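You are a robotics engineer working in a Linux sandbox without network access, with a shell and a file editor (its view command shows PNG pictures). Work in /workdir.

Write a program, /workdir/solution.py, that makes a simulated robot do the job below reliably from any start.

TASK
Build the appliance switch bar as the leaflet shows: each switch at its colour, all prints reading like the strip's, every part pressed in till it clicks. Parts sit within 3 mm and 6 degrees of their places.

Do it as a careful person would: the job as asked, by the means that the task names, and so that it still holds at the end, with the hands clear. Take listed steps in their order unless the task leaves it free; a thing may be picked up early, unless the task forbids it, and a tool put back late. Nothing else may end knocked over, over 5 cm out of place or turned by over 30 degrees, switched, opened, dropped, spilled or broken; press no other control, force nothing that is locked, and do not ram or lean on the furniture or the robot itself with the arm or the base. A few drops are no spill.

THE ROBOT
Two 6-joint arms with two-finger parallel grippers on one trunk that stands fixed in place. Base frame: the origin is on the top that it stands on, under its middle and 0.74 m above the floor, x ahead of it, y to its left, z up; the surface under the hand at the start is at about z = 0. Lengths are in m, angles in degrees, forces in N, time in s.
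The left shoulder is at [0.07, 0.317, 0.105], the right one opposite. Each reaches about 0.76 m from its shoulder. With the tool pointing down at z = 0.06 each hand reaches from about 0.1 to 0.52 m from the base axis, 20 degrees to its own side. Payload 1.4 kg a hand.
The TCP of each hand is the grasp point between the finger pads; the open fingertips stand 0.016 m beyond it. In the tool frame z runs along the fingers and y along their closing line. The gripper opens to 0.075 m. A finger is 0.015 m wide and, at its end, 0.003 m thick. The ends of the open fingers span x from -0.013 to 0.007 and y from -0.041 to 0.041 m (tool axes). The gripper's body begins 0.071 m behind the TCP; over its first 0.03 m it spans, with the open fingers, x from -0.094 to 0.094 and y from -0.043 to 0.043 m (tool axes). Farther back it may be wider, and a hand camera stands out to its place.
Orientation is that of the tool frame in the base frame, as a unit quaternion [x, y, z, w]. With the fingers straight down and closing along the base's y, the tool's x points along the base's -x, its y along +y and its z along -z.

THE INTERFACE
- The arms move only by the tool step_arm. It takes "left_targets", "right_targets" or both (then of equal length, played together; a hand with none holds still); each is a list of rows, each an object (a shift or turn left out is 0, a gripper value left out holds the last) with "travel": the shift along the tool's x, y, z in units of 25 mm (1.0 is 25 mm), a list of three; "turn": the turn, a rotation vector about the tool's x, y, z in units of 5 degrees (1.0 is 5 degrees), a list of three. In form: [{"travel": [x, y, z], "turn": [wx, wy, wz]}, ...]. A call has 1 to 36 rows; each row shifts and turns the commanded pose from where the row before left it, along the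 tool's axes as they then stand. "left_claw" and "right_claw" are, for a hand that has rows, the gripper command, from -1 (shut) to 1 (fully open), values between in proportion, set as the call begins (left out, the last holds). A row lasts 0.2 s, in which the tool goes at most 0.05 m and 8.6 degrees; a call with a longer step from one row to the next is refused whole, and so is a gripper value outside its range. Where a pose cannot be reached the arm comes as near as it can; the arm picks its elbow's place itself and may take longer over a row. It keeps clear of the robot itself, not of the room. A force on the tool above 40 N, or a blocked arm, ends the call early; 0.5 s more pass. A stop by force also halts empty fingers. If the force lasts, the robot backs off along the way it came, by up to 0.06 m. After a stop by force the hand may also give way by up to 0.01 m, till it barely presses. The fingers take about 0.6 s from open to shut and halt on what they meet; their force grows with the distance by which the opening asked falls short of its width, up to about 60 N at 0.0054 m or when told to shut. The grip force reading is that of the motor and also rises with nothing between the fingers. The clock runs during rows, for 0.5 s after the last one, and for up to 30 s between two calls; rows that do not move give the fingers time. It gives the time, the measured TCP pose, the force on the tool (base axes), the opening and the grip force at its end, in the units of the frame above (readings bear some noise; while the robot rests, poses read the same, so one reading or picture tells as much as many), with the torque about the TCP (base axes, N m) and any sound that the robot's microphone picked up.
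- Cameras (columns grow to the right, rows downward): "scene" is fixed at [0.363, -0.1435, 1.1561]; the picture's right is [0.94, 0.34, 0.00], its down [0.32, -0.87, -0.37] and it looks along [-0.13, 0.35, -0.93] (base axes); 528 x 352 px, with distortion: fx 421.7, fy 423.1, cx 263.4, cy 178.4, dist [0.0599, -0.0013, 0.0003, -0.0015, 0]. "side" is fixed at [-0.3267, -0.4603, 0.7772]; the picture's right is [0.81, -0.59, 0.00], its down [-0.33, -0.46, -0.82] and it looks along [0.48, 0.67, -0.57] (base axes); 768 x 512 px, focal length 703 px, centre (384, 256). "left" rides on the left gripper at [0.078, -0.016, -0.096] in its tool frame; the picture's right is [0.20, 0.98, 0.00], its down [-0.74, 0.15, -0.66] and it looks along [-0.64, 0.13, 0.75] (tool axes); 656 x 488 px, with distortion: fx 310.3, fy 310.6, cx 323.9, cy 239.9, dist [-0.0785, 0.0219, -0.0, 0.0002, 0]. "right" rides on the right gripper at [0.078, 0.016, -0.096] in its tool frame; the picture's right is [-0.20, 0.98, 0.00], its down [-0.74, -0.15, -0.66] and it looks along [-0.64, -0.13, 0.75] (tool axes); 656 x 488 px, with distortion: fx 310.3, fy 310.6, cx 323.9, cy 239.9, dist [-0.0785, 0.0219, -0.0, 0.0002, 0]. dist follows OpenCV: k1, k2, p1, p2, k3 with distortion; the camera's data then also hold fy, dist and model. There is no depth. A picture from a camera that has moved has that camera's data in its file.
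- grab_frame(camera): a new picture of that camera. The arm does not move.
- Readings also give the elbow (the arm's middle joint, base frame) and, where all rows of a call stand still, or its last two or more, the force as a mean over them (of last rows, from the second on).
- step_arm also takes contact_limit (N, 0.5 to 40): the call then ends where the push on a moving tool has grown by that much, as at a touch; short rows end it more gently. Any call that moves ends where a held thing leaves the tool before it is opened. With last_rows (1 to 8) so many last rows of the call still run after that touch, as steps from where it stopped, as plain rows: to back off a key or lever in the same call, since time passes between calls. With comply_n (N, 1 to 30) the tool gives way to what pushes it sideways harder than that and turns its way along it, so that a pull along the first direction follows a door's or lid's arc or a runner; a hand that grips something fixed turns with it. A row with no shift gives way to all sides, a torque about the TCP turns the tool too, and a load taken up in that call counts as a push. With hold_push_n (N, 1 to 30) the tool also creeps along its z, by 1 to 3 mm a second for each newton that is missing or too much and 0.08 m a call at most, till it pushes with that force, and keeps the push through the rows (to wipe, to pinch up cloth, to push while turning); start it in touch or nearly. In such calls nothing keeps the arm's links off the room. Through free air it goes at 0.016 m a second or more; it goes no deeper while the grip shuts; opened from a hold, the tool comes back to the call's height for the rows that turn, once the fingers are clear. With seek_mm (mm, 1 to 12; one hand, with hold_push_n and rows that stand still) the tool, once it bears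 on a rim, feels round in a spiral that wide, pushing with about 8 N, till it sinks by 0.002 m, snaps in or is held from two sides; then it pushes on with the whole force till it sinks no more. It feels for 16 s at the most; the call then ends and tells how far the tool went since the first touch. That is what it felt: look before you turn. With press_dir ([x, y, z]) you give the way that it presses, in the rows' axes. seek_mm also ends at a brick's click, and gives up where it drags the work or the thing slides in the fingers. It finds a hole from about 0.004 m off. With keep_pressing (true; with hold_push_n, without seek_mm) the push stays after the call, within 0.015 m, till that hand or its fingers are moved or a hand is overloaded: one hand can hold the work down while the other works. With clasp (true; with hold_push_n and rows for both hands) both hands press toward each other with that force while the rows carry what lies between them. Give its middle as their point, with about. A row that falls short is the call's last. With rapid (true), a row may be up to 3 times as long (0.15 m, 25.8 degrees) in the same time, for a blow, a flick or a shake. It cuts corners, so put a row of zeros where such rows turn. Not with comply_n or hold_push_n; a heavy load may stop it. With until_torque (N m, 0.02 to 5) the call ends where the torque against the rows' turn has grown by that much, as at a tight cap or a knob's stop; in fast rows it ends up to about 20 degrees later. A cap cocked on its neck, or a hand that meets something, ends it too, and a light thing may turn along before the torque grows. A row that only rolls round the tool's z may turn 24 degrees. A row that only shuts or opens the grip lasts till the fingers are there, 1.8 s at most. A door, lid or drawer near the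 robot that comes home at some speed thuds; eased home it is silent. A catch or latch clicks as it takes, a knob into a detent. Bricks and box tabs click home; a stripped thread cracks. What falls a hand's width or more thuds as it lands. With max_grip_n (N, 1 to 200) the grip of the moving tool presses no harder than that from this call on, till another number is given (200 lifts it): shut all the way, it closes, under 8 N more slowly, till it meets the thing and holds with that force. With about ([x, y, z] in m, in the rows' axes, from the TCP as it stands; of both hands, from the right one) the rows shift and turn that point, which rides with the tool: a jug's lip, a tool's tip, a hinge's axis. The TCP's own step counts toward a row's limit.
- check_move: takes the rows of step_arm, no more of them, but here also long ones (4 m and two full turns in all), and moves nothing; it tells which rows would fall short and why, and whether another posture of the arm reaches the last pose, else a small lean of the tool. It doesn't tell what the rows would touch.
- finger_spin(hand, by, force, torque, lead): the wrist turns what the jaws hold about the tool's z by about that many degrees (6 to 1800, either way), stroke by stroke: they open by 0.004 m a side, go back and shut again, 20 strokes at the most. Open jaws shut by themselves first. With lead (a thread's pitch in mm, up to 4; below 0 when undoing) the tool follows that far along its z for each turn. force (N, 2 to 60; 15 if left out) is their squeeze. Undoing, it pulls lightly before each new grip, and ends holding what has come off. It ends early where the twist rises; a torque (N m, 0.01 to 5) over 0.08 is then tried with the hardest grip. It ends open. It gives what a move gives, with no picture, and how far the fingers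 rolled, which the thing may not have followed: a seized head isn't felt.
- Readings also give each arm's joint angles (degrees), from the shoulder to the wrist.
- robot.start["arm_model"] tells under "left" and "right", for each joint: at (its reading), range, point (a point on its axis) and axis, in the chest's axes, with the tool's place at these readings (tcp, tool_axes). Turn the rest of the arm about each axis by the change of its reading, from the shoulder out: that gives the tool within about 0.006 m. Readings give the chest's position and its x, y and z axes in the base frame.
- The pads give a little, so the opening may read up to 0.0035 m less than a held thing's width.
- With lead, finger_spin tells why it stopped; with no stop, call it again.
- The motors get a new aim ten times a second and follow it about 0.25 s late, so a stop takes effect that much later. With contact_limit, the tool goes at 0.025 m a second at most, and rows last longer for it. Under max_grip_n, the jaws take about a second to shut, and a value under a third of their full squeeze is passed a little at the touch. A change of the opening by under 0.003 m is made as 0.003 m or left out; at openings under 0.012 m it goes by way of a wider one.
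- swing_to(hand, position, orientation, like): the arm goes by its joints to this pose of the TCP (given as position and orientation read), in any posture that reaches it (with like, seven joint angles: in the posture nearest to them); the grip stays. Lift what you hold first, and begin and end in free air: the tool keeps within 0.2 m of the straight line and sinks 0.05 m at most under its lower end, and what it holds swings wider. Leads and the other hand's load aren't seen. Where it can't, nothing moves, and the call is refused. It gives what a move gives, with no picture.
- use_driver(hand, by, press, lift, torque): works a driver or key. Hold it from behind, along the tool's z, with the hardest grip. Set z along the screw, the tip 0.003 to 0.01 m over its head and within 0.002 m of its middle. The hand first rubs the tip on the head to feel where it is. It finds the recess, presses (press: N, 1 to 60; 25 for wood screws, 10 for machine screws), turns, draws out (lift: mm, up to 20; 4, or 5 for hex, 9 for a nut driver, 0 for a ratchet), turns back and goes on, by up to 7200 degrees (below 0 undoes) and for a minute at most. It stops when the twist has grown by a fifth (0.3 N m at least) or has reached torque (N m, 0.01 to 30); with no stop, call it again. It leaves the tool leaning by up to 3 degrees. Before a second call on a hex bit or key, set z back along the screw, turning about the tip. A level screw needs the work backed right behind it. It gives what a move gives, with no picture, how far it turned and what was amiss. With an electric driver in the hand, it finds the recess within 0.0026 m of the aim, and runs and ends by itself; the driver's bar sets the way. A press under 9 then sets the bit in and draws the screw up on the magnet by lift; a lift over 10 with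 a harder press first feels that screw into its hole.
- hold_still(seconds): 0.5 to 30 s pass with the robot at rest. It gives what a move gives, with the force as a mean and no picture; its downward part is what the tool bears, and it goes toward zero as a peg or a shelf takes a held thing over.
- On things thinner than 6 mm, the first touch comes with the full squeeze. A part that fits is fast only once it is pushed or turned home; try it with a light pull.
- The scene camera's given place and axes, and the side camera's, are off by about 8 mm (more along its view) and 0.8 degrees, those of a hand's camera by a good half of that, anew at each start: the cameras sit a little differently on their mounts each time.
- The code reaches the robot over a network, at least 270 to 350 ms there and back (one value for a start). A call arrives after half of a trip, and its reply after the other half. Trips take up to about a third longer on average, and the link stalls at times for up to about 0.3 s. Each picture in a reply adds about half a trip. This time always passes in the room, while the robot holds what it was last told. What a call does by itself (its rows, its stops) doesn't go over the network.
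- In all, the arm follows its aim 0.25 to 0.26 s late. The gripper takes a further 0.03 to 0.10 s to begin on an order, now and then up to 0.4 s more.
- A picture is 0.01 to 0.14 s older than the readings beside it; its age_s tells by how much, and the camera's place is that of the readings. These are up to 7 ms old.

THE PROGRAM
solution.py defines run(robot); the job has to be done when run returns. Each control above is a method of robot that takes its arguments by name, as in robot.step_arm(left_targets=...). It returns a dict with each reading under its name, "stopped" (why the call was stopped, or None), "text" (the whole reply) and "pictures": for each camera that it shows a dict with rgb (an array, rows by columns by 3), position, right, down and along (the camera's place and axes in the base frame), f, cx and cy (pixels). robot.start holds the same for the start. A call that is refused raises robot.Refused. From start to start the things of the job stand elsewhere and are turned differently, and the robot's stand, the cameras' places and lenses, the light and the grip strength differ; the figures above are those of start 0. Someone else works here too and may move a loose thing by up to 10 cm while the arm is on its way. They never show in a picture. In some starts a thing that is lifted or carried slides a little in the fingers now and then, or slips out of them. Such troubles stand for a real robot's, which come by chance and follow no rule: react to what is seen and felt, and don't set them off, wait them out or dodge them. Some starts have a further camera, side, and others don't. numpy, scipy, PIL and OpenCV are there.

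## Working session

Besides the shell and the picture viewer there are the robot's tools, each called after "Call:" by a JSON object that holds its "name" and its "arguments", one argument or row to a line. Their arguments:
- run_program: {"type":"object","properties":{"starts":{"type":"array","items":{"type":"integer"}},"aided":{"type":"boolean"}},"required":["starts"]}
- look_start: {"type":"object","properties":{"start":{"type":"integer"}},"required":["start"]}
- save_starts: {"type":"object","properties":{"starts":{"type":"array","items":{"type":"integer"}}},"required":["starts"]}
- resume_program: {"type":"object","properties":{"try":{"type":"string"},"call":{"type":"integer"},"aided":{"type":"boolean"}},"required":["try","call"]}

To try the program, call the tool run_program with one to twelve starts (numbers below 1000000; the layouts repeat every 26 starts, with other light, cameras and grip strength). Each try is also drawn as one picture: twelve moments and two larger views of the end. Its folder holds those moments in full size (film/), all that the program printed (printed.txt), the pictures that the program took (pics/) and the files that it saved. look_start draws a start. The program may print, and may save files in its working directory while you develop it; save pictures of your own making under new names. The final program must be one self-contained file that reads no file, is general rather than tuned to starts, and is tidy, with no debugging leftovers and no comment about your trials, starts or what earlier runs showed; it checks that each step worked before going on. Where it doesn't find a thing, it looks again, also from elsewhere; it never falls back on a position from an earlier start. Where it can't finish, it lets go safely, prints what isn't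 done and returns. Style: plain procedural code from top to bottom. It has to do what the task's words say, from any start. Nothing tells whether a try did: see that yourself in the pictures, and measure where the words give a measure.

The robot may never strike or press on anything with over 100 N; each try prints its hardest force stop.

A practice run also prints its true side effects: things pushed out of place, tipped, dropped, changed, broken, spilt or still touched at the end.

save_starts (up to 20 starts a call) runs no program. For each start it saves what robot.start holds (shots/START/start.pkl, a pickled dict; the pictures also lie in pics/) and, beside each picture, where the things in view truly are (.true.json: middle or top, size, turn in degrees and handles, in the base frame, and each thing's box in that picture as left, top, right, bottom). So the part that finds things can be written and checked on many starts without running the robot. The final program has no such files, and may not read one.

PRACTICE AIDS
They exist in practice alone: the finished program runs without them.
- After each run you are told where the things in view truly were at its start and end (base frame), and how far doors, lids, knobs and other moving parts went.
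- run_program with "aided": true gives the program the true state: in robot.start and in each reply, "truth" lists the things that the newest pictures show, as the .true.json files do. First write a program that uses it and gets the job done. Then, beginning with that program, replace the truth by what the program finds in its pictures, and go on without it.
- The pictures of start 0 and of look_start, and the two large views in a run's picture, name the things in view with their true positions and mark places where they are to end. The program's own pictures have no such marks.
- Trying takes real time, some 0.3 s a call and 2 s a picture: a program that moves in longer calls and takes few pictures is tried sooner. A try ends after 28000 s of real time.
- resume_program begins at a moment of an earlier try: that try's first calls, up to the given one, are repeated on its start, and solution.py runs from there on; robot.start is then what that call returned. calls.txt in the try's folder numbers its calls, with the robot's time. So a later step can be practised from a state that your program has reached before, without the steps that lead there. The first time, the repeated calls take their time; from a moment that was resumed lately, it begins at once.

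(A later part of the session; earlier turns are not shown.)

```bash
cd /workdir; cat src/3_vision.py src/4_search.py
```

```text
# ---------------------------------------------------------------- fitting shapes to pictures

def make_view(picture, camera=None):
    """An undistorted picture with its camera's pose and maps of its edges by direction."""
    lens = np.array([(picture["f"], 0, picture["cx"]), (0, picture.get("fy", picture["f"]), picture["cy"]), (0, 0, 1)])
    size = picture["rgb"].shape[1::-1]
    maps = cv2.initUndistortRectifyMap(lens, np.array(picture.get("dist", np.zeros(5)), float), None, lens, size, cv2.CV_32F)
    rgb = cv2.remap(picture["rgb"].astype(np.float32), *maps, cv2.INTER_CUBIC, borderMode=cv2.BORDER_REPLICATE)
    rgb = cv2.GaussianBlur(np.clip(rgb, 0, 255), (0, 0), 0.6)
    if camera is None:
        camera = shift(*np.multiply(picture["position"], 1000))
        camera[:3, :3] = Rotation.from_matrix(np.transpose([picture[k] for k in ("right", "down", "along")])).as_matrix()
    return Record(rgb=rgb, lens=lens, size=np.array(size), camera=camera, screens=[], edge_maps={})


def edge_maps(view, blur):
    if 0 not in view.edge_maps:
        soft = cv2.GaussianBlur(np.sqrt(view.rgb + 8), (0, 0), 0.7)
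        dx, dy = (cv2.Sobel(soft, cv2.CV_32F, k, 1 - k, scale=1 / 8) for k in (1, 0))
        xx, xy, yy = ((a * b).sum(2) for a, b in ((dx, dx), (dx, dy), (dy, dy)))
        strength, angle = (xx + yy) / (xx + yy + 0.12), np.arctan2(2 * xy, xx - yy)
        view.edge_maps[0] = [strength * np.maximum(np.cos(angle - np.float32(k * np.pi / 4)), 0) ** 2 for k in range(8)]
    if blur not in view.edge_maps:
        kernel = cv2.getStructuringElement(cv2.MORPH_ELLIPSE, (blur | 1, blur | 1))
        maps = np.array([cv2.GaussianBlur(cv2.dilate(one, kernel), (0, 0), blur / 2) for one in view.edge_maps[0]])
        maps -= 0.6 * maps.mean(0)
        maps[:, [0, -1]] = maps[:, :, [0, -1]] = 0
        view.edge_maps[blur] = maps
    return view.edge_maps[blur]


def project(view, points, pose=np.eye(4)):
    seen = carry(inv(view.camera) @ pose, points) @ view.lens.T
    return seen[..., :2] / np.maximum(seen[..., 2:], 1e-3)


def in_frame(view, pixels, border):
    return ((pixels > border) & (pixels < view.size - 1 - border)).all(-1)


def colours_at(view, pixels):
    pixels = np.atleast_3d(pixels.astype(np.float32)).reshape(len(pixels), -1, 2)
    return cv2.remap(view.rgb, pixels, None, cv2.INTER_LINEAR, borderMode=cv2.BORDER_REPLICATE)


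def visible_edges(view, shape, pose, screens=None):
    """The shape's edge points that can be seen, with the edges' normals in the picture."""
    pixels = project(view, shape.points, pose)
    along = project(view, shape.points + shape.directions, pose) - pixels
    length = norm(along, axis=1)
    shown = in_frame(view, pixels, 4) & (length > 0.15)
    if shape.planes is not None:
        shown[shown] = ~hidden(shape.planes, shape.points[shown], (inv(pose) @ view.camera)[:3, 3])
    if screens is not None:
        shown[shown] = ~hidden(screens, carry(pose, shape.points[shown]), view.camera[:3, 3])
    return shape.points[shown], along[shown, ::-1] * (-1, 1) / length[shown, None]


def rate(view, shape, poses, blur, screens=None, most=160):
    """How well each of some like poses of the shape lies on the picture's edges."""
    points, normals = visible_edges(view, shape, poses[0], screens)
    if len(points) < 12:
        return np.zeros(len(poses))
    every = len(points) // most + 1
    layer = np.round(np.arctan2(normals[::every, 1], normals[::every, 0]) * 8 / np.pi).astype(int) % 8
    x, y = np.moveaxis(np.clip(project(view, points[::every], poses) + 0.5, 0, view.size - 1).astype(int), -1, 0)
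    return edge_maps(view, blur)[layer, y, x].mean(1)


def edge_offsets(view, pixels, normals, reach):
    """How far along its normal the picture has an edge for each pixel, and how far to trust it."""
    steps = np.arange(-reach - 2.0, reach + 3)
    across = pixels[:, None] + steps[:, None] * normals[:, None]
    profile = sum(colours_at(view, across + k * normals[:, None, ::-1] * (-1, 1)) for k in (-2, 0, 2)) / 3
    slope = norm(profile[:, 2:] - profile[:, :-2], axis=2) / 2
    middle = slope[:, 1:-1]
    contrast = middle / np.sqrt(profile[:, 2:-2].mean(2) / 128 + 0.15)
    peaks = (middle >= slope[:, :-2]) & (middle > slope[:, 2:]) & (contrast > 4.5)
    merit = peaks * np.sqrt(contrast) * np.exp(-(steps[2:-2] / reach) ** 2)
    row, best = np.arange(len(pixels)), merit.argmax(1)
    a, b, c = (slope[row, best + k] for k in range(3))
    trust = peaks[row, best] * np.minimum(1, contrast[row, best] / 16)
    return np.where(trust > 0, steps[best + 2] + 0.5 * (a - c) / np.minimum(a - 2 * b + c, -1e-6), 0), trust


def align(view, shape, pose, pivot, doubt, screens=None, move=np.zeros(6), reaches=(6, 4, 3, 2, 2)):
    """Moves the shape about the pivot, within the doubt, till its edges lie on the picture's."""
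    local, prior = inv(pivot) @ pose, np.diag(1 / np.square(doubt))
    for reach in reaches:
        points, normals = visible_edges(view, shape, pivot @ twist(move) @ local, screens)
        if len(points) < 12:
            return Record(pose=pose, score=0, count=0)
        pixels = project(view, points, pivot @ twist(move) @ local)
        offsets, trust = edge_offsets(view, pixels, normals, reach)
        nudged = project(view, points, pivot @ twist(move + np.eye(6) * 0.01) @ local)
        slope = ((nudged - pixels) * normals).sum(2).T / 0.01
        change = np.zeros(6)
        for _ in range(4):
            misses = offsets - slope @ change
            weights = trust / (1 + (misses * 4 / reach) ** 2) ** 2 * 4 / reach ** 2
            knowledge = slope.T @ (slope * weights[:, None])
            change = np.linalg.solve(knowledge + prior, slope.T @ (weights * offsets) - prior @ move)
        move = move + change
    hits = (trust > 0) & (np.abs(misses) < 0.8)
    return Record(pose=pivot @ twist(move) @ local, score=hits.mean(), count=len(points), move=move, knowledge=knowledge)


def fit(view, shape, pose, pivot, doubt, screens=None, enough=0.7, tries=3):
    """Like align, but if that fails it searches the whole doubt from coarse to fine."""
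    doubt = np.array(doubt, float)
    best = align(view, shape, pose, pivot, doubt, screens)
    for _ in range(tries):
        if best.score >= enough:
            break
        moves = np.zeros((1, 6))
        for blur, share in ((9, 1), (5, 0.4), (3, 0.15)):
            moves = np.r_[moves, moves[job.random.integers(len(moves), size=2500)] + job.random.normal(size=(2500, 6)) * doubt * share]
            moves = moves[np.argsort(-rate(view, shape, pivot @ twist(moves) @ inv(pivot) @ pose, blur, screens))[:12]]
        for move in moves[[0, 5]]:
            best = max(best, align(view, shape, pose, pivot, doubt, screens, move), key=lambda result: result.score)
    return best


def calibrate_mount(hand, view):
    """Finds where the camera sits on the gripper from the edges of the fingers."""
    edges = []
    for side, corners in ((-1, [(7.44, 2.83, 15.96), (6.8, 0, 15.96), (7.57, 7.74, -11.82), (7.62, 21.11, -44),
                                (-4.98, -0.4, 14.61), (-45.9, 2.05, -32)]),
                          (1, [(7.77, 2.69, 15.7), (6.78, 0, 15.7), (8.08, 7.29, -11.96), (8.21, 22.11, -48),
                               (-4.59, -0.38, 14.54), (-45.5, 1.83, -32)])):
        corners = (np.array(corners) + (0, hand.width / 2, 0)) * (1, side * hand.side, 1)
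        edges += list(corners[[(0, 2), (2, 3), (0, 1), (4, 5)], :])
    points, directions = spread_along(edges, 1)
    fingers = Record(points=points, directions=directions, planes=None)
    view.camera = hand.mount
    result = fit(view, fingers, np.eye(4), shift(*hand.mount[:3, 3]), (5, 5, 5, 0.3, 0.3, 0.3), enough=0.9)
    if result.score > 0.6:
        hand.mount = inv(result.pose) @ hand.mount
    return result.score > 0.6


def built_shape():
    """The bar with all that has been fitted to it so far."""
    pieces = [(BAR, np.eye(4))] + [(SHAPES[part.kind], part.pose) for part in job.parts if part.fitted and part.kind != "grommet"]
    return Record(points=np.concatenate([carry(pose, shape.points) for shape, pose in pieces]),
                  directions=np.concatenate([shape.directions @ pose[:3, :3].T for shape, pose in pieces]),
                  planes=faces(np.concatenate([carry(pose, shape.solids) for shape, pose in pieces])))


def look(hand):
    """A picture from the hand, placed by the bar where that is in sight, else by the arm's model."""
    picture = job.robot.grab_frame(camera=hand.name)["pictures"][hand.name]
    tool = tool_at(hand, hand.q)
    view = make_view(picture, tool @ hand.mount)
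    gripper = list(gripper_solids(hand.width))
    held = [] if hand.held is None else list(carry(hand.grip, SHAPES[hand.held.kind].solids))
    screens = faces([*carry(tool, np.array(gripper + held)), *arm_solids(hand, hand.q)[:-2], *FURNITURE])
    slope = sensitivity(hand, hand.q)
    floor = np.array([0.45, 0.45, 0.45, 0.17, 0.17, 0.17])
    doubt = np.sqrt(np.diag(slope @ hand.doubt @ slope.T) + 4 * floor ** 2)
    bar = built_shape()
    view.placed = False
    if len(visible_edges(view, bar, np.eye(4), screens)[0]) > 70:
        result = fit(view, bar, np.eye(4), tool, doubt, screens, 0.65, 2 if hand.calibrated else 10)
        view.placed = result.score > (0.5 if hand.calibrated else 0.62) and result.count > 70
        if view.placed:
            tool = inv(result.pose) @ tool
            learn(hand, hand.q, tool, np.diag(floor ** 2) + 4 * inv(result.knowledge + np.eye(6) * 1e-3))
    view.hand, view.tool, view.camera = hand, tool, tool @ hand.mount
    view.bias = inv(tool) @ tool_at(hand, hand.q)
    if hand.held is not None:
        hand.held.pose = tool @ hand.grip
    view.screens = [*carry(tool, np.array(gripper)), *arm_solids(hand, hand.q)[:-2]]
    view.doubt = np.where(view.placed, floor * 2, doubt)
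    if view.placed:
        read_strip(view)
    return view


def search_bar(view):
    """Likely poses of the bar on the bench, in the frame that the view's camera is given in."""
    places = lattice(np.arange(120, 460, 6), np.arange(-150, 520, 6))
    places = places[np.argsort(norm(places - places.mean(0), axis=1))]
    blur = 3 if view.camera[2, 3] > 600 else 9
    board = np.r_[lattice((-150, -138, 138, 150), (-30, 0, 30), [18]), lattice(np.arange(-120, 121, 40), [45], [18])]
    guesses = []
    for angle in np.arange(-126, -53, 4):
        poses = shift(*places.T, 0) @ turn("z", angle)
        poses = poses[in_frame(view, project(view, poses[:, :3, 3]), 20)]
        if len(poses):
            red, green, _ = np.moveaxis(colours_at(view, project(view, board, poses)), -1, 0)
            scores = rate(view, BAR, poses, blur) * (red > 1.13 * green).mean(1)
            guesses += [(scores[k], poses[k]) for k in np.argsort(-scores)[:40:10]]
    guesses.sort(key=lambda guess: -guess[0])
    doubt = (8, 8, 8, 1, 1, 3) if blur == 3 else (15, 15, 12, 4, 4, 4)
    results = [fit(view, BAR, pose, pose, doubt, tries=int(blur > 3)) for score, pose in guesses[:12] if score > 0.6 * guesses[0][0]]
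    return max(results, key=lambda result: result.score, default=Record(score=0))


# ---------------------------------------------------------------- recognising the parts

def hue_name(colours):
    """The rocker colour of each pixel, or "" where it is too pale or too dark for one."""
    hue, saturation, value = cv2.cvtColor(np.float32(colours).reshape(-1, 1, 3) / 255, cv2.COLOR_RGB2HSV)[:, 0].T
    names = np.select([(hue < 14) | (hue > 330), (hue > 38) & (hue < 66) & (saturation > 0.6),
                       (hue > 112) & (hue < 170) & (saturation > 0.42), (hue > 195) & (hue < 250)], COLOURS, "")
    return np.where((saturation > 0.33) & (saturation * value > 0.1), names, "")


def commonest_hue(colours, share):
    names = hue_name(colours)
    best = max(COLOURS, key=lambda name: (names == name).sum())
    return best if (names == best).mean() > share else "fuse"


def read_module(view, part, screens):
    """Reads a module's colour and which way its print runs, if this view shows them better than before."""
    eye = (inv(part.pose) @ view.camera)[:3, 3]
    scale = (view.lens[0, 0] / norm(eye)) ** 2
    face = lattice(np.arange(-7.5, 8), np.arange(-12.5, 13), [FLANGE + 1.5])
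    sides = np.r_[lattice([-9.6, 9.6], np.arange(-12.5, 13), [FLANGE + 1.7]), lattice(np.arange(-7.5, 8), [-14.3, 14.3], [FLANGE + 1.7])]
    facing = np.r_[np.full(len(face), eye[2] - FLANGE), 2 * np.where(np.abs(sides[:, 0]) > 9, np.sign(sides[:, 0]) * eye[0],
                                                                     np.sign(sides[:, 1]) * eye[1])] / norm(eye)
    points = np.r_[face, sides]
    pixels = project(view, points, part.pose)
    shown = (facing > 0.25) & in_frame(view, pixels, 2) & ~hidden(SHAPES["module"].planes, points, eye, 0.6)
    shown &= ~hidden(screens, carry(part.pose, points), view.camera[:3, 3], 1)
    area, face_on = facing[shown].sum() * scale, shown[:len(face)].mean() > 0.9 and facing[0] > 0.5
    if area > max(25, 0.7 * part.colour_seen):
        kind = commonest_hue(colours_at(view, pixels[shown]), 0.35)
        if kind != "fuse" or area > 250 and (part.kind not in COLOURS or face_on and facing[0] > 0.7):
            part.kind, part.colour_seen = kind, area
    if face_on and scale > 1.8:
        top = FLANGE + (0.25 if part.kind == "fuse" else 3)
        patch = lattice(np.arange(-7.5, 7.6, 0.5), np.arange(-12.5, 12.6, 0.5), [top])
        grey = colours_at(view, project(view, patch, part.pose)).mean(2).reshape(31, 51)
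        ink = np.abs(grey - np.median(grey))[np.r_[2:9, 22:29]].mean(0)
        upper, lower = np.sort(ink[30:])[-6:].mean(), np.sort(ink[:21])[-6:].mean()
        if max(upper, lower) > 1.6 * min(upper, lower):
            part.pose, part.print_seen = part.pose @ turn("z", 0 if upper > lower else 180), True


def read_strip(view):
    """Notes the colour of the strip's mark at each slot that is in full view; a fuse has none."""
    screens = screens_for(view)
    for x, votes in zip(SLOTS, job.strip):
        points = lattice(x + np.arange(-8, 9, 4), (-38, -35.5), [18.2])
        pixels = project(view, points)
        if in_frame(view, pixels, 4).all() and not hidden(screens, points, view.camera[:3, 3]).any():
            votes.append(commonest_hue(colours_at(view, pixels), 0.5))


def screens_for(view, part=None):
    others = [carry(other.pose, SHAPES[other.kind].solids) for other in job.parts if other is not part]
    return faces([*view.screens, *BAR.solids, *FURNITURE, *(solid for solids in others for solid in solids)])


def is_bench(colours):
    """The bench is a pale green."""
    red, green, blue = np.moveaxis(np.log(colours + 6), -1, 0)
    greenness = green - (red + blue) / 2
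    return (greenness > 0.075) & (greenness < 0.5) & (red - green < 0.04)


def looks_right(view, kind, pose, screens):
    """Whether the picture has the part's colour where its top would be: white, or black for a grommet."""
    if kind in FRAMES:
        return True
    solids = carry(pose, SHAPES[kind].solids)
    quads = sides(solids[:2])[faces(solids[:2])[..., 2].T > 0.6]
    rims = np.concatenate([quads, (quads + np.roll(quads, 1, 1)) / 2], 1)
    points = (0.86 * rims + 0.14 * rims.mean(1, keepdims=True)).reshape(-1, 3)
    points = points[in_frame(view, project(view, points), 2) & ~hidden(np.concatenate([screens, faces(solids)], 1), points, view.camera[:3, 3])]
    everything = view.rgb[::8, ::8].reshape(-1, 3)
    if len(points) < 3 or not is_bench(everything).any():
        return False
    colours = colours_at(view, project(view, points))[:, 0]
    brightness = np.percentile(colours.mean(1), 65) / np.median(everything[is_bench(everything)].mean(1))
    return is_bench(colours).mean() < 0.6 and (brightness < 0.88) == (kind == "grommet")


def at_rest(part):
    """The part's pose, set down on the bench if it is close to a way of resting there."""
    for rest in MODULE_RESTS if part.kind in MODULES else GROMMET_RESTS if part.kind == "grommet" else ():
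        for up in (rest[2, :3], rest[2, :3] * (-1, -1, 1)):
            if up @ part.pose[2, :3] > 0.99 and abs(part.pose[2, 3] - rest[2, 3]) < 4:
                pose = part.pose @ twist(np.r_[0, 0, 0, np.degrees(np.cross(up, part.pose[2, :3]))])
                return raised(pose, rest[2, 3] - pose[2, 3])
    return part.pose


def refit(view, part, share=0.65):
    """Looks for the part close to where it was. Gives True, False, or None if that place is out of sight."""
    shape, screens = SHAPES[part.kind], screens_for(view, part)
    whole = (~hidden(shape.planes, shape.points, (inv(part.pose) @ view.camera)[:3, 3])).sum()
    if len(visible_edges(view, shape, part.pose, screens)[0]) < whole * (0.3 if part.kind in FRAMES else share):
        return None
    result = fit(view, shape, at_rest(part), shift(*part.pose[:3, 3]), np.hypot((2.5, 2.5, 1, 1, 1, 4), view.doubt), screens, 0.68, 2)
    if result.score < 0.52 or not looks_right(view, part.kind, result.pose, screens):
        return False
    part.pose, part.score = result.pose, result.score
    if part.kind in MODULES:
        read_module(view, part, screens)
    return True


def new_part(kind, pose, score):
    return Record(kind=kind, pose=pose, score=score, fitted=False, colour_seen=0, print_seen=False, failures=0)


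def identify(view, place):
    """The module or grommet that lies about this place, or None."""
    screens = screens_for(view)
    offsets = lattice(np.arange(-18, 19, 3), np.arange(-18, 19, 3))
    offsets = offsets[np.argsort(norm(offsets, axis=1))] + place
    blur = 3 if norm(view.camera[:3, 3] - (*place, 0)) > 230 else 5
    guesses = []
    for kind, rests in (("module", MODULE_RESTS), ("grommet", GROMMET_RESTS)):
        for rest in rests:
            lying = abs(rest[2, 2]) < 0.9
            middle = shift(*-carry(rest, (0, 0, -5 * (kind == "module")))[:2], 0) @ rest
            found = []
            for angle in range(0, 360 if lying else 180 if kind == "module" else 1, 10):
                poses = shift(*offsets.T, 0) @ turn("z", angle) @ middle
                scores = rate(view, SHAPES[kind], poses, blur, most=70)
                found.append((scores.max(), poses[scores.argmax()]))
            found.sort(key=lambda guess: -guess[0])
            guesses += [(kind, pose) for _, pose in found[:5 if rest is ON_SIDE else 2]]
    best = None
    for kind, pose in guesses:
        result = align(view, SHAPES[kind], pose, shift(*pose[:3, 3]), np.hypot((4, 4, 1, 1, 1, 8), view.doubt), screens)
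        if result.score > (0.55 if best is None else best.score) and result.count > 30 and looks_right(view, kind, result.pose, screens):
            best = new_part(kind, result.pose, result.score)
    if best is not None and best.kind == "module":
        read_module(view, best, screens)
    return best


def in_plain_sight(view, points):
    rays = view.camera[:3, 3] - points
    return (in_frame(view, project(view, points), 22) & (norm(rays, axis=1) < 400) & (rays[:, 2] > 0.55 * norm(rays, axis=1))
            & ~hidden(faces(view.screens), points, view.camera[:3, 3], 7))


def forget(part):
    job.parts = [other for other in job.parts if other is not part]


def search_frame(view, kind):
    """The grid or the plate, wherever it lies in this view, or None."""
    shape, screens = SHAPES[kind], screens_for(view)
    places = lattice(np.arange(BENCH[0] + 100, BENCH[1] - 100, 5), np.arange(-150, BENCH[3], 5), (0, 12, 30, BOX_TOP))
    places = places[in_frame(view, project(view, places), 0) & (norm(places - view.camera[:3, 3], axis=1) < 380)]
    places = places[np.argsort(norm(project(view, places) - view.size / 2, axis=1))]
    guesses = []
    for angle in range(-90, 90, 4) if len(places) else ():
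        poses = shift(*places.T) @ turn("z", angle)
        scores = rate(view, shape, poses, 9, most=60)
        guesses += [(scores[k], poses[k]) for k in np.argsort(-scores)[:24:8]]
    guesses.sort(key=lambda guess: -guess[0])
    results = [fit(view, shape, pose, pose, (6, 6, 8, 4, 4, 3), screens, tries=1) for _, pose in guesses[:12]]
    best = max((result for result in results if result.count > 90), key=lambda result: result.score, default=None)
    return new_part(kind, best.pose, best.score) if best is not None and best.score > 0.68 else None


def notice(view, but=None):
    """Brings the list of loose parts up to date with what this view shows."""
    for part in [part for part in job.parts if not part.fitted and part is not view.hand.held and part is not but]:
        if in_plain_sight(view, part.pose[None, :3, 3])[0] and refit(view, part) is False and part.kind not in FRAMES:
            forget(part)
    for kind in set(FRAMES) - {part.kind for part in job.parts}:
        job.parts += filter(None, [search_frame(view, kind)])
    pixels = lattice(np.arange(3, view.size[0], 4), np.arange(3, view.size[1], 4))
    pixels = pixels[~is_bench(colours_at(view, pixels)[:, 0])]
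    rays = np.c_[pixels, np.ones(len(pixels))] @ (view.camera[:3, :3] @ inv(view.lens)).T
    eye = view.camera[:3, 3]
    rays = rays[rays[:, 2] < -0.5 * norm(rays, axis=1)]
    points = eye + rays * (12 - eye[2]) / rays[:, 2:]
    points = points[is_over_bench(points) & (norm(points - eye, axis=1) < 420)]
    held = [carry(part.pose, solid) for part in job.parts if part is view.hand.held for solid in SHAPES[part.kind].hull]
    known = faces([*view.screens, *held, *surroundings(view.hand)])
    on_bench = eye + (points - eye) * (eye[2] - 1) / (eye[2] - 12)
    points = points[~hidden(known, on_bench, eye, 3)]
    for _ in range(8):
        if len(points) < 8:
            break
        areas = (4 * norm(points - eye, axis=1) / view.lens[0, 0]) ** 2
        near = norm(points[::3, None] - points, axis=2) < 20
        if (near @ areas).max() < 130:
            break
        place = points[near[(near @ areas).argmax()]].mean(0)
        part = identify(view, place[:2])
        if part is not None and is_over_bench(part.pose[:3, 3], 15) and all(
                norm(part.pose[:3, 3] - other.pose[:3, 3]) > 18 for other in job.parts):
            job.parts.append(part)
            points = points[~hidden(faces(carry(part.pose, SHAPES[part.kind].hull)), points, eye, 4)]
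        points = points[norm(points - place, axis=1) > 22]


# ---------------------------------------------------------------- looking round

def park(hand):
    """Folds the arm where it is, then swings it aside."""
    anchor(hand)
    follow(hand, [np.r_[hand.aim[0], FOLDED[1:5], hand.aim[5]], hand.aside])


def make_room_for(hand):
    other = job.hands["right" if hand.name == "left" else "left"]
    if np.abs(other.q - other.aside).max() > 5:
        travel(other, other.aside)


def reach_any(hand, postures):
    """Goes to the first of some postures that there is a clear way to."""
    for q in postures[:4]:
        try:
            travel(hand, q, 75)
            return True
        except Trouble:
            continue
    return False


def viewpoints(hand, target, ranges, margin=20):
    """Clear postures from which the hand's camera sees a point, the nearest first."""
    angle, tilt, reach = lattice(np.arange(0, 360, 15), (-25, -12, 0, 12, 25), ranges).T
    sight = np.outer(reach, (-0.33, 0.05 * hand.side, 0.94)) + hand.mount[:3, 3]
    q = joints_for(hand, shift(*target) @ turn("z", angle) @ turn("y", tilt) @ DOWN @ shift(*-sight.T))
    q = q[slack(q) > 1]
    if len(q):
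        planes = faces(surroundings(hand))
        q = q[clearance(hand, q, planes, 75, load_points(hand)) > margin]
        eyes = (tool_at(hand, q) @ hand.mount)[:, :3, 3]
        q = q[[not hidden(planes, [np.add(target, (0, 0, 20))], eye)[0] for eye in eyes]]
    return q[np.argsort(norm((q - hand.q) * EFFORT, axis=1))]


def find_bar():
    """Finds the bar roughly, and with that where the arms stand in its frame."""
    hand = job.hands["left"]
    for swing in (None, -10, -45, 25):
        if swing is None:
            view = make_view(job.robot.grab_frame(camera="scene")["pictures"]["scene"])
        else:
            follow(hand, [np.array([swing, -25, 115, 85, 0, 0.0])])
            view = make_view(job.robot.grab_frame(camera="left")["pictures"]["left"], hand.read @ hand.mount)
        result = search_bar(view)
        if result.score > 0.4:
            level = shift(*result.pose[:2, 3], 0) @ turn("z", np.degrees(np.arctan2(result.pose[1, 0], result.pose[0, 0])))
            for each in job.hands.values():
                each.stand, each.errors, each.doubt = inv(level) @ each.foot, 0 * ERROR_SIZES, np.diag(ERROR_SIZES ** 2)
                # The tool itself is nearly where it is read, whatever the joints' offsets.
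                q = np.array([0, 15, 100, 65, 0, 0.0])
                learn(each, q, tool_at(each, q), np.diag(np.square([14, 14, 5, 30, 30, 30])))
            if calibrate_arm(hand):
                return
    raise Trouble("the bar was not found")


def calibrate_arm(hand):
    """Looks at the bar from unlike postures."""
    make_room_for(hand)
    nearest = np.clip(hand.stand[0, 3], -70, 100)
    tried, sights = [], 0
    for _ in range(8):
        q = viewpoints(hand, (nearest + (job.random.uniform(-50, 50) if sights else 0), 0, 40), (190, 230), 25 if sights else 45)
        if len(q):
            novelty = np.min([norm(q - old, axis=1) for old in tried], 0) if tried else -norm(q[:, 4:], axis=1)
            reach_any(hand, q[np.argsort(0.2 * norm(q - hand.q, axis=1) - np.minimum(novelty, 70))])
            tried.append(hand.q)
            sights += look(hand).placed
            hand.calibrated = sights >= 2
        if sights == 4:
            break
    return hand.calibrated


def explore(found, around=None):
    """Looks over the bench, or the part of it round a place, till found() holds."""
    cells = lattice(np.arange(BENCH[0] + 20, BENCH[1] - 40, 30), np.arange(BENCH[2] + 50, BENCH[3] - 20, 30), [20])
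    if around is not None:
        cells = cells[norm(cells[:, :2] - around[:2], axis=1) < 130]
    for hand in job.hands.values():
        cells = cells[distance(faces([*BAR.solids, *arm_solids(hand, hand.q)[:5]]), cells) > 8]
    for hand, reach in zip(job.hands.values(), (570, 520)):
        for _ in range(20):
            mine = norm(cells[:, :2] - hand.stand[:2, 3], axis=1) < reach
            if found() or not mine.any():
                break
            if not hand.calibrated and not calibrate_arm(hand):
                break
            make_room_for(hand)
            first = np.argmin(np.where(mine, norm(cells - tool_at(hand, hand.q)[:3, 3], axis=1), np.inf))
            target = cells[mine & (norm(cells - cells[first], axis=1) < 150)].mean(0)
            choices = viewpoints(hand, target, (240, 280))[:60]
            if not len(choices):
                choices = viewpoints(hand, cells[first], (180, 240, 300))[:60]
            gripper = gripper_solids(75)
            gains = [in_plain_sight(Record(camera=tool @ hand.mount, lens=hand.lens, size=hand.size, screens=carry(tool, gripper)), cells).sum()
                     for tool in tool_at(hand, choices)] if len(choices) else []
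            if reach_any(hand, choices[np.argsort(-np.divide(gains, 150 + norm((choices - hand.q) * EFFORT, axis=1)))]):
                view = look(hand)
                notice(view)
                seen = in_plain_sight(view, cells) & ~hidden(faces([*BAR.solids, *FURNITURE]), cells, view.camera[:3, 3])
            else:
                seen = np.zeros(len(cells), bool)
            cells = cells[~seen & ((np.arange(len(cells)) != first) | (seen.sum() > 3))]
    return found()


def get_ready(robot):
    job.robot, job.reading = robot, robot.start
    for name in ("left", "right"):
        set_up_hand(name)
    take_reading(robot.start)
    for hand in job.hands.values():
        view = make_view(robot.start["pictures"][hand.name])
        hand.lens, hand.size = view.lens, view.size
        known = calibrate_mount(hand, view)
        park(hand)
        if not known:
            calibrate_mount(hand, make_view(robot.grab_frame(camera=hand.name)["pictures"][hand.name]))
    find_bar()
    job.parts += [new_part(kind, pose, 0) for kind, pose in RACK_PLACES.items()]
```

```bash
cd /workdir; cat src/5_planning.py src/6_handling.py
```

```text
# ---------------------------------------------------------------- planning a part's way to its seat

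def grasp_pair(place, tilt, width, cost, pad=(1, 0, 13), play=8):
    """The two grasps that close along the place's y, tilted about it, with the place at this point of the pads."""
    return [Record(tool=place @ turn("y", tilt) @ DOWN @ turn("z", flip) @ inv(shift(*pad)),
                   width=width, opening=min(75, width + 2 * play), cost=cost) for flip in (0, 180)]


def grasps_for(kind):
    """Grasps as poses of the tool in the part's frame; the usual ones cost nothing."""
    grasps = []
    if kind == "grommet":
        for tilt, play in lattice((-16, -8, 0, -25, 12, -35, 24, 35), (7, 4)):
            place, pad = shift(0, 0, 1.3 + 4.5 * abs(np.sin(np.radians(tilt)))), (1.3 - np.clip(tilt / 8, -2, 2), 0, 16)
            grasps += grasp_pair(place, tilt, 25.5, abs(tilt + 12) // 10 + 7 - play, pad, play)[:1]
    elif kind in FRAMES:
        for x, tilt, depth in lattice((0, -30, 30, -60, 60), (0, -12, 12, -24, 24), (9, 14)):
            cost = (x / 15) ** 2 + abs(tilt) // 13 * 2 + depth - 9
            grasps += grasp_pair(shift(x, 0, 4.5), tilt, np.ptp(SHAPES[kind].skin[:, 1]), cost, (0, 0, depth))
    else:
        flange, across, deep = shift(0, 0, FLANGE / 2), turn("z", 90), shift(0, 0, -4.8) @ turn("x", 90)
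        grasps += grasp_pair(flange, 0, 38, 0, (-1, 0, 13)) + grasp_pair(flange @ across, 0, 24.8, 12, (-1, 0, 13))
        grasps += grasp_pair(shift(0, 0, -10), 180, 32.9, 3)
        for side in (-1, 1):
            grasps += grasp_pair(flange, 20 * side, 38, 6, (-1, 0, 13))
            for tilt in (126, 135, 144):
                grasps += grasp_pair(shift(2 * side, 0, -13), tilt * side, 32.9, 3)
            for tilt in (36, 42, 48, 57, 66, 75, 84.4, 94, 103, 112, 122, 132):
                grasps += grasp_pair(flange @ shift(3.5 * side, 0, 0), tilt * side, 38, 0 if tilt in (42, 84.4) else 1)
                grasps += grasp_pair(flange @ shift(6 * side, 0, 0), tilt * side, 38, 8, play=4)
            for tilt in (42, 54, 66, 78, 90, 102, 114, 126, 138):
                grasps += grasp_pair(deep @ shift(3 * side, 0, 0), tilt * side, 34.8, 12, play=5)
                grasps += grasp_pair(flange @ across @ shift(10 * side, 0, 0), tilt * side, 24.8, 3)
            grasps += grasp_pair(flange @ shift(10.5 * side, 0, 0), 84.4 * side, 38, 9, play=5)
    return grasps


def hold_costs(hand, tools, opening, planes, lean, least=1):
    """How awkward it is to take or let go of a part with the tool at these poses; endless where it can't be done."""
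    costs = np.full(len(tools), np.inf)
    left = np.flatnonzero((np.abs(tools[:, 2, 1]) < 0.2) & (tools[:, 2, 2] < -np.cos(np.radians(lean))))
    if len(left):
        q, above = joints_for(hand, np.array([tools[left], hover_over(tools[left])]))
        spare = np.minimum(slack(q), slack(above) + 1)
        left, q, above, spare = (values[spare > 1.5] for values in (left, q, above, spare))
    if len(left):
        gap = np.minimum(clearance(hand, q, planes, opening), clearance(hand, above, planes, opening) - 2)
        strain = np.abs(q[:, 4]) / 60 + np.maximum(q[:, 2] - 128, 0) / 4
        costs[left] = np.where(gap > least, 14 / np.maximum(gap, 1) + 8 / spare + strain, np.inf)
    return costs + 3 * (hand.name == "right")


def placing_costs(hand, plan, grasp, planes, least=1):
    tools = plan.poses @ grasp.tool
    return np.r_[hold_costs(hand, tools[plan.is_seat], grasp.width + 5, planes, plan.lean, least),
                 hold_costs(hand, tools[~plan.is_seat], grasp.opening, planes, 56, least)]


def resting_places(part, seat):
    """Poses on free bench, near the part and its seat, in which it can be set down for a new grasp."""
    if part.kind in FRAMES:
        places = shift((-155, 0, 155), 135, 12)
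        others = [other.pose[:3, 3] for other in job.parts if other.kind in FRAMES and not other.fitted and other is not part]
        return places[[all(norm(place[:3, 3] - other) > 280 for other in others) for place in places]]
    spots = lattice(np.arange(BENCH[0] + 70, BENCH[1] - 60, 20), np.arange(BENCH[2] + 70, BENCH[3] - 10, 20), [10])
    hand = job.hands["left"]
    room = distance(faces([*surroundings(hand, part), *arm_solids(hand, hand.q)[:5]]), spots)
    merit = 2.5 * np.minimum(room, 90) - 0.6 * norm(spots - seat[:3, 3], axis=1) - 0.4 * norm(spots - part.pose[:3, 3], axis=1)
    chosen = []
    for spot in spots[room > 45][np.argsort(-merit[room > 45])]:
        if len(chosen) < 9 + 3 * min(part.failures, 4) and all(norm(spot - other) > 65 for other in chosen):
            chosen.append(spot)
    rests = GROMMET_RESTS[:1]
    if part.kind in MODULES:
        now = max((rest @ turn("z", k) for rest in MODULE_RESTS for k in (0, 180)), key=lambda rest: rest[2, :3] @ part.pose[2, :3])
        rests = [UPRIGHT] if now[2, 2] > 0.9 else [UPRIGHT, now] if now[2, 2] > -0.9 else [UPRIGHT, now, ON_SIDE]
    turned = np.concatenate([turn("z", np.arange(0, 360, 20)) @ rest for rest in rests])
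    return np.concatenate([shift(x, y, 0) @ turned for x, y, _ in chosen])


def make_plan(part, seat):
    """The poses that the part can be brought to, with the cost of getting from each to the seat."""
    seats = seat @ turn("z", np.arange(0, 360, 90 if part.kind == "grommet" else 360))
    poses = np.r_[seats, resting_places(part, seat)]
    plan = Record(poses=poses, is_seat=np.arange(len(poses)) < len(seats), lean=12 if part.kind in MODULES else 28,
                  planes={name: faces(surroundings(hand, part)) for name, hand in job.hands.items()})
    costs = np.array([placing_costs(hand, plan, grasp, plan.planes[hand.name]) + grasp.cost / 2 for hand in job.hands.values()
                      for grasp in grasps_for(part.kind) if grasp.cost <= 4 * part.failures])
    detour = (norm(poses[:, :3, 3] - seat[:3, 3], axis=1) + norm(poses[:, :3, 3] - part.pose[:3, 3], axis=1)) / 150
    plan.to_go = np.where(plan.is_seat, 0, np.inf)
    for _ in range(4):
        onward = (costs + plan.to_go).min(1, keepdims=True)
        plan.to_go = np.where(plan.is_seat, 0, (costs + onward).min(0) + detour + 12)
    return plan


def choose_grasp(part, plan):
    """The best hand and grasp for the part as it lies, if there is one. After failures, chance has a say."""
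    poses = part.pose @ turn("z", np.arange(0, 360, 15 if part.kind == "grommet" else 360))
    options = []
    for hand in job.hands.values():
        for grasp in grasps_for(part.kind):
            costs = hold_costs(hand, poses @ grasp.tool, grasp.opening, plan.planes[hand.name], 56)
            costs += grasp.cost + part.failures * job.random.uniform(0, 4, len(poses))
            options.append((costs.min(), hand, grasp, poses[costs.argmin()]))
    least, best = np.inf, (None, None)
    for cost, hand, grasp, pose in sorted(options, key=lambda option: option[0]):
        if cost + (0 if abs(grasp.tool[2, 2]) > 0.85 else plan.to_go[~plan.is_seat].min()) < least:
            cost += (placing_costs(hand, plan, grasp, plan.planes[hand.name]) + plan.to_go).min()
            if cost < least:
                least, best, part.pose = cost, (hand, grasp), pose
    return best


def choose_place(hand, plan, may_fit):
    """The index of the best of the plan's poses for the part as it is held, if it can be brought to any."""
    as_held = Record(tool=inv(hand.grip), width=hand.grasp.width, opening=hand.grasp.opening)
    costs = placing_costs(hand, plan, as_held, faces(surroundings(hand)), -0.7) + np.minimum(plan.to_go, 500)
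    costs += norm(joints_for(hand, plan.poses @ as_held.tool) - hand.q, axis=1) / 100
    costs[plan.is_seat] += 0 if may_fit else np.inf
    return costs.argmin() if np.isfinite(costs.min()) else None


def touches(spot, width, planes):
    """Ways to set the fingertips on a spot, as (cost, hand, pose of the tool), the best first."""
    angle, tilt = lattice(np.arange(0, 360, 180 if width else 15), (0, -10, 10, -20, 20)).T
    tools = spot @ turn("z", angle) @ turn("y", tilt) @ DOWN @ shift(-1.3, 0, -16)
    ways = [(cost, hand, tool) for hand in job.hands.values()
            for cost, tool in zip(hold_costs(hand, tools, width, planes[hand.name], 25) + np.abs(tilt) / 5, tools)]
    return sorted((way for way in ways if np.isfinite(way[0])), key=lambda way: way[0])


# ---------------------------------------------------------------- picking up and setting down

def set_fingers(hand, width, **options):
    step(hand, [np.eye(4), np.eye(4)], claw_for(width), **options)


def check_hold(hand, leeway=(0.4, 0.3, 0.4, 0.4, 0.5, 0.4)):
    """Looks how the part sits in the fingers, where it may have slid."""
    part, view = hand.held, look(hand)
    if hand.width < hand.grasp.width - 9:
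        raise Trouble("the part has left the fingers")
    shape, screens, pads = SHAPES[part.kind], screens_for(view, part), view.tool @ shift(0, 0, 10)
    steady = align(view, shape, part.pose, pads, leeway, screens)
    slid = fit(view, shape, part.pose, pads, (3, 0.8, 3, 1.5, 6, 1.5), screens, 0.72)
    result = slid if slid.score > steady.score + 0.1 else steady
    dbg('  hold %.2f %.2f' % (steady.score, slid.score), 'n', result.count, 'w %.1f' % hand.width, untwist(inv(part.pose) @ result.pose))
    if result.score < (0.2 if part.kind == "grommet" else 0.45):
        raise Trouble("the part is not seen in the fingers")
    part.pose = result.pose
    if part.kind in MODULES:
        read_module(view, part, screens)
    hand.grip = inv(view.tool) @ part.pose
    return view


def look_again(hand, part):
    """A close look before touching a part. Gives the view, or None if what it shows calls for a new plan."""
    before, kind, view = part.pose, part.kind, look(hand)
    there = refit(view, part, 0.35)
    dbg('  refit', there, '%.2f' % part.score, part.kind, untwist(inv(before) @ part.pose))
    if there is False:
        forget(part)
    notice(view, part)
    if there is None:
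        raise Trouble("the part is out of sight")
    change = untwist(inv(before) @ part.pose)
    return view if there and part.kind == kind and norm(change[:3]) < 7 and norm(change[3:]) < 12 else None


def pick_up(hand, part, grasp):
    make_room_for(hand)
    approach(hand, part.pose @ grasp.tool, grasp.opening)
    view = look_again(hand, part)
    if view is None:
        return
    tool = part.pose @ grasp.tool @ view.bias
    glide(hand, tool)
    dbg('  arrive', tool_at(hand, hand.q)[:3, 3] - tool[:3, 3], 'dq', hand.q - hand.aim, 'q', hand.q.round(), 'gap', clearance(hand, hand.q[None], faces(surroundings(hand, part)), hand.width), job.reading[hand.name + '_contact_force'])
    if settle(hand, tool, 1.2) > 3:
        raise Trouble("the fingers did not get round the part")
    set_fingers(hand, 0, max_grip_n=40 if part.kind == "grommet" else 55)
    dbg('  grip', tool_at(hand, hand.q)[:3, 3] - tool[:3, 3], 'w %.1f' % hand.width, 'of', grasp.width, job.reading[hand.name + '_grasp_force'])
    hand.held, hand.grasp, hand.source, hand.misfits = part, grasp, tool @ inv(view.bias), 0
    hand.grip = inv(tool_at(hand, hand.q) @ inv(view.bias)) @ part.pose
    hand.grip = shift(0, -(hand.grip @ grasp.tool)[1, 3], 0) @ hand.grip
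    glide(hand, raised(tool, 18))
    check_hold(hand, (1.2, 0.7, 1.2, 1, 1, 1))


def let_go(hand, width):
    """Opens the fingers and backs off."""
    hand.held.pose = tool_at(hand, hand.q) @ hand.grip
    hand.held = None
    set_fingers(hand, width)
    glide(hand, hover_over(tool_at(hand, hand.q)))


def set_down(hand, pose):
    part = hand.held
    approach(hand, pose @ inv(hand.grip))
    view = check_hold(hand)
    notice(view)
    if distance(faces(surroundings(hand)), carry(pose, SHAPES[part.kind].skin)).min() < -3:
        raise Trouble("the place is taken")
    pose = min((pose, pose @ turn("z", 180)), key=lambda each: norm(each - part.pose))
    tool = pose @ inv(hand.grip) @ view.bias
    glide(hand, tool)
    dbg('  down', tool_at(hand, hand.q)[:3, 3] - tool[:3, 3], job.reading[hand.name + '_contact_force'])
    if settle(hand, tool, 3) > 7:
        raise Trouble("the part did not get to its place")
    let_go(hand, hand.grasp.opening)


def put_back(hand):
    lowest = carry(hand.source, load_points(hand))[:, 2].min()
    set_down(hand, raised(hand.source @ hand.grip, max(0, -lowest)))


def drag(part):
    """Slides a part that the fingers can't get round to where it has more room, with their tips on its top."""
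    skin = carry(part.pose, SHAPES[part.kind].skin)
    spot = shift(*skin.mean(0)[:2], skin[:, 2].max() - 1.5)
    planes = {name: faces(surroundings(hand, part)) for name, hand in job.hands.items()}
    left = job.hands["left"]
    near = faces([*surroundings(left, part), *arm_solids(left, left.q)[:5]])
    moves = turn("z", np.arange(0, 360, 20) + job.random.uniform(0, 20))[:, :3, 0] * 45
    room = np.array([[distance(near, skin + move * share).min() for share in (0, 0.2, 0.5, 1)] for move in moves])
    free = (room.min(1) > room[:, 0] - 1) & is_over_bench(spot[:3, 3] + moves, 55)
    for move in moves[free][np.argsort(-room[free, -1])]:
        for _, hand, tool in touches(spot, 0, planes)[:12]:
            if np.isfinite(hold_costs(hand, shift(*move)[None] @ tool, 0, planes[hand.name], 25)[0]):
                make_room_for(hand)
                approach(hand, tool, 0)
                before, view = part.pose, look_again(hand, part)
                if view is not None:
                    tool = shift(*(part.pose - before)[:3, 3]) @ tool @ view.bias
                    for offset in ((0, 0, 0), (0, 0, -7), move + (0, 0, -7), move + (0, 0, 45)):
                        glide(hand, shift(*offset) @ tool, 0.3)
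                        dbg('   drag', tool_at(hand, hand.q)[:3, 3] - tool[:3, 3], job.reading[hand.name + '_contact_force'])
                    part.pose = shift(*move) @ part.pose
                    set_fingers(hand, 75)
                    notice(look(hand))
                return
    raise Trouble("the part can't be got at")


# ---------------------------------------------------------------- fitting

def line_up(hand, pose, tip):
    """Brings the held part to a pose, by pictures that show both it and the bar."""
    reach = 120 if hand.held.kind in FRAMES else 0 if hand.held.kind == "grommet" else 19
    for attempt in range(5):
        view = check_hold(hand)
        tool = pose @ inv(hand.grip) @ view.bias
        error = untwist(inv(pose @ shift(*tip)) @ hand.held.pose @ shift(*tip))
        dbg('  line', np.round(error, 1).tolist(), view.placed)
        if abs(error[5]) > 90 and reach:
            raise Trouble("the print runs the other way")
        if attempt == 4 or view.placed and max(norm(error[:2]), abs(error[2]) / 3, abs(np.radians(error[5])) * reach) < 0.7:
            return view
        if norm(error[:3]) > 3 or norm(error[3:5]) > 2:
            glide(hand, tool)
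            settle(hand, tool, 0.7)
        else:
            nudge(hand, carry(hand.grip, tip), -pose[:3, :3] @ error[:3] * (1, 1, 0.5), error[5] * (reach > 0))


def push_till_click(hand, clicks, most):
    """Pushes down on what the hand touches, harder and harder till so many clicks are counted, and eases off."""
    start = tool_at(hand, hand.q)
    for depth in range(6, 55, 5):
        force = job.reading[hand.name + "_contact_force"][2]
        if job.clicks >= clicks or force > most:
            break
        glide(hand, raised(start, -depth))
        dbg('   push', depth, 'f %.1f' % job.reading[hand.name + "_contact_force"][2], 'moved', tool_at(hand, hand.q)[:3, 3] - start[:3, 3])
    glide(hand, raised(tool_at(hand, hand.q), -3))


def feel_for_opening(hand):
    down = -tool_at(hand, hand.q)[2, :3]
    step(hand, [np.eye(4)] * 3, hold_push_n=6, seek_mm=4, press_dir=down.tolist())
    hand.anchored = False


def insert(hand, seat, clicks):
    """Puts the held part into its seat, pushes it home and lets go. It is not forced where it stands on a rim."""
    part = hand.held
    depth = {"grommet": STEM + 2, "grid": 7, "plate": 13}.get(part.kind, BODY)
    approach(hand, seat @ inv(hand.grip))
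    hand.misfits += 1
    line_up(hand, raised(seat, depth + 3), (0, 0, -depth * (part.kind not in FRAMES)))
    start, read = tool_at(hand, hand.aim), tool_at(hand, hand.q)
    level = read[2, 3] - (part.pose[2, 3] - seat[2, 3])
    for height in (depth - 10, -1) if depth > 15 else (-1,):
        glide(hand, raised(start, level + height - read[2, 3]), 0.25)
        reached = tool_at(hand, hand.q)[2, 3] - level
        dbg('   enter', height, 'reached %.1f' % reached, (tool_at(hand, hand.q) - read)[:2, 3], job.reading[hand.name + '_contact_force'])
        if reached > height + 3.8:
            feel_for_opening(hand)
            reached = tool_at(hand, hand.q)[2, 3] - level
            dbg('   SEEK reached %.1f' % reached, (tool_at(hand, hand.q) - read)[:2, 3], job.reading[hand.name + '_contact_force'])
            start = raised(tool_at(hand, hand.q), start[2, 3] - tool_at(hand, hand.q)[2, 3])
            if reached > height + 3.8:
                glide(hand, raised(start, 5))
                raise Trouble("the part did not go in")
    push_till_click(hand, clicks, 30)
    if job.clicks < clicks and part.failures < 4:
        glide(hand, raised(start, 5))
        raise Trouble("the part did not click")
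    dbg('  FITTED', part.kind, job.clicks, 'of', clicks)
    let_go(hand, hand.grasp.width + 5)


def is_in_seat(hand, part, seat):
    view = look(hand)
    result = fit(view, SHAPES[part.kind], seat, seat, (2, 2, 4, 3, 3, 3), screens_for(view, part))
    error = untwist(inv(seat) @ result.pose)
    dbg('  SEATED', part.kind, job.clicks, '%.2f' % result.score, error)
    return result.score > 0.5 and norm(error[:2]) < 3 and error[2] < 5 and norm(error[3:5]) < 10


def press(part, along):
    """Presses a part that is in its seat with the fingertips, on either side of any opening or rocker."""
    top, width = {"grommet": (CAP, 0), "grid": (GRID_THICK, 41), "plate": (PLATE_THICK, 46)}.get(part.kind, (FLANGE, 30.5))
    planes = {name: faces(surroundings(hand, part)) for name, hand in job.hands.items()}
    ways = touches(part.pose @ shift(along, 0, top + 1.5), width, planes)
    if not ways:
        raise Trouble("the part can't be pressed")
    _, hand, tool = ways[0]
    try:
        make_room_for(hand)
        approach(hand, tool, width)
        tool = tool @ look(hand).bias
        glide(hand, raised(tool, 4))
        settle(hand, raised(tool, 4), 1)
        glide(hand, raised(tool, -1))
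        push_till_click(hand, job.clicks + 1, 31)
    finally:
        rise(hand)


def rise(hand):
    """Gets a hand that is near the work clear of it."""
    tool = tool_at(hand, hand.q)
    if tool[2, 3] < 90:
        goals = [goal for goal in (hover_over(tool), raised(tool, 35)) if slack(joints_for(hand, goal)) > -3]
        if goals:
            glide(hand, goals[0])
        else:
            follow(hand, [hand.q - (0, 7, 0, 0, 0, 0)], 0.5)
```

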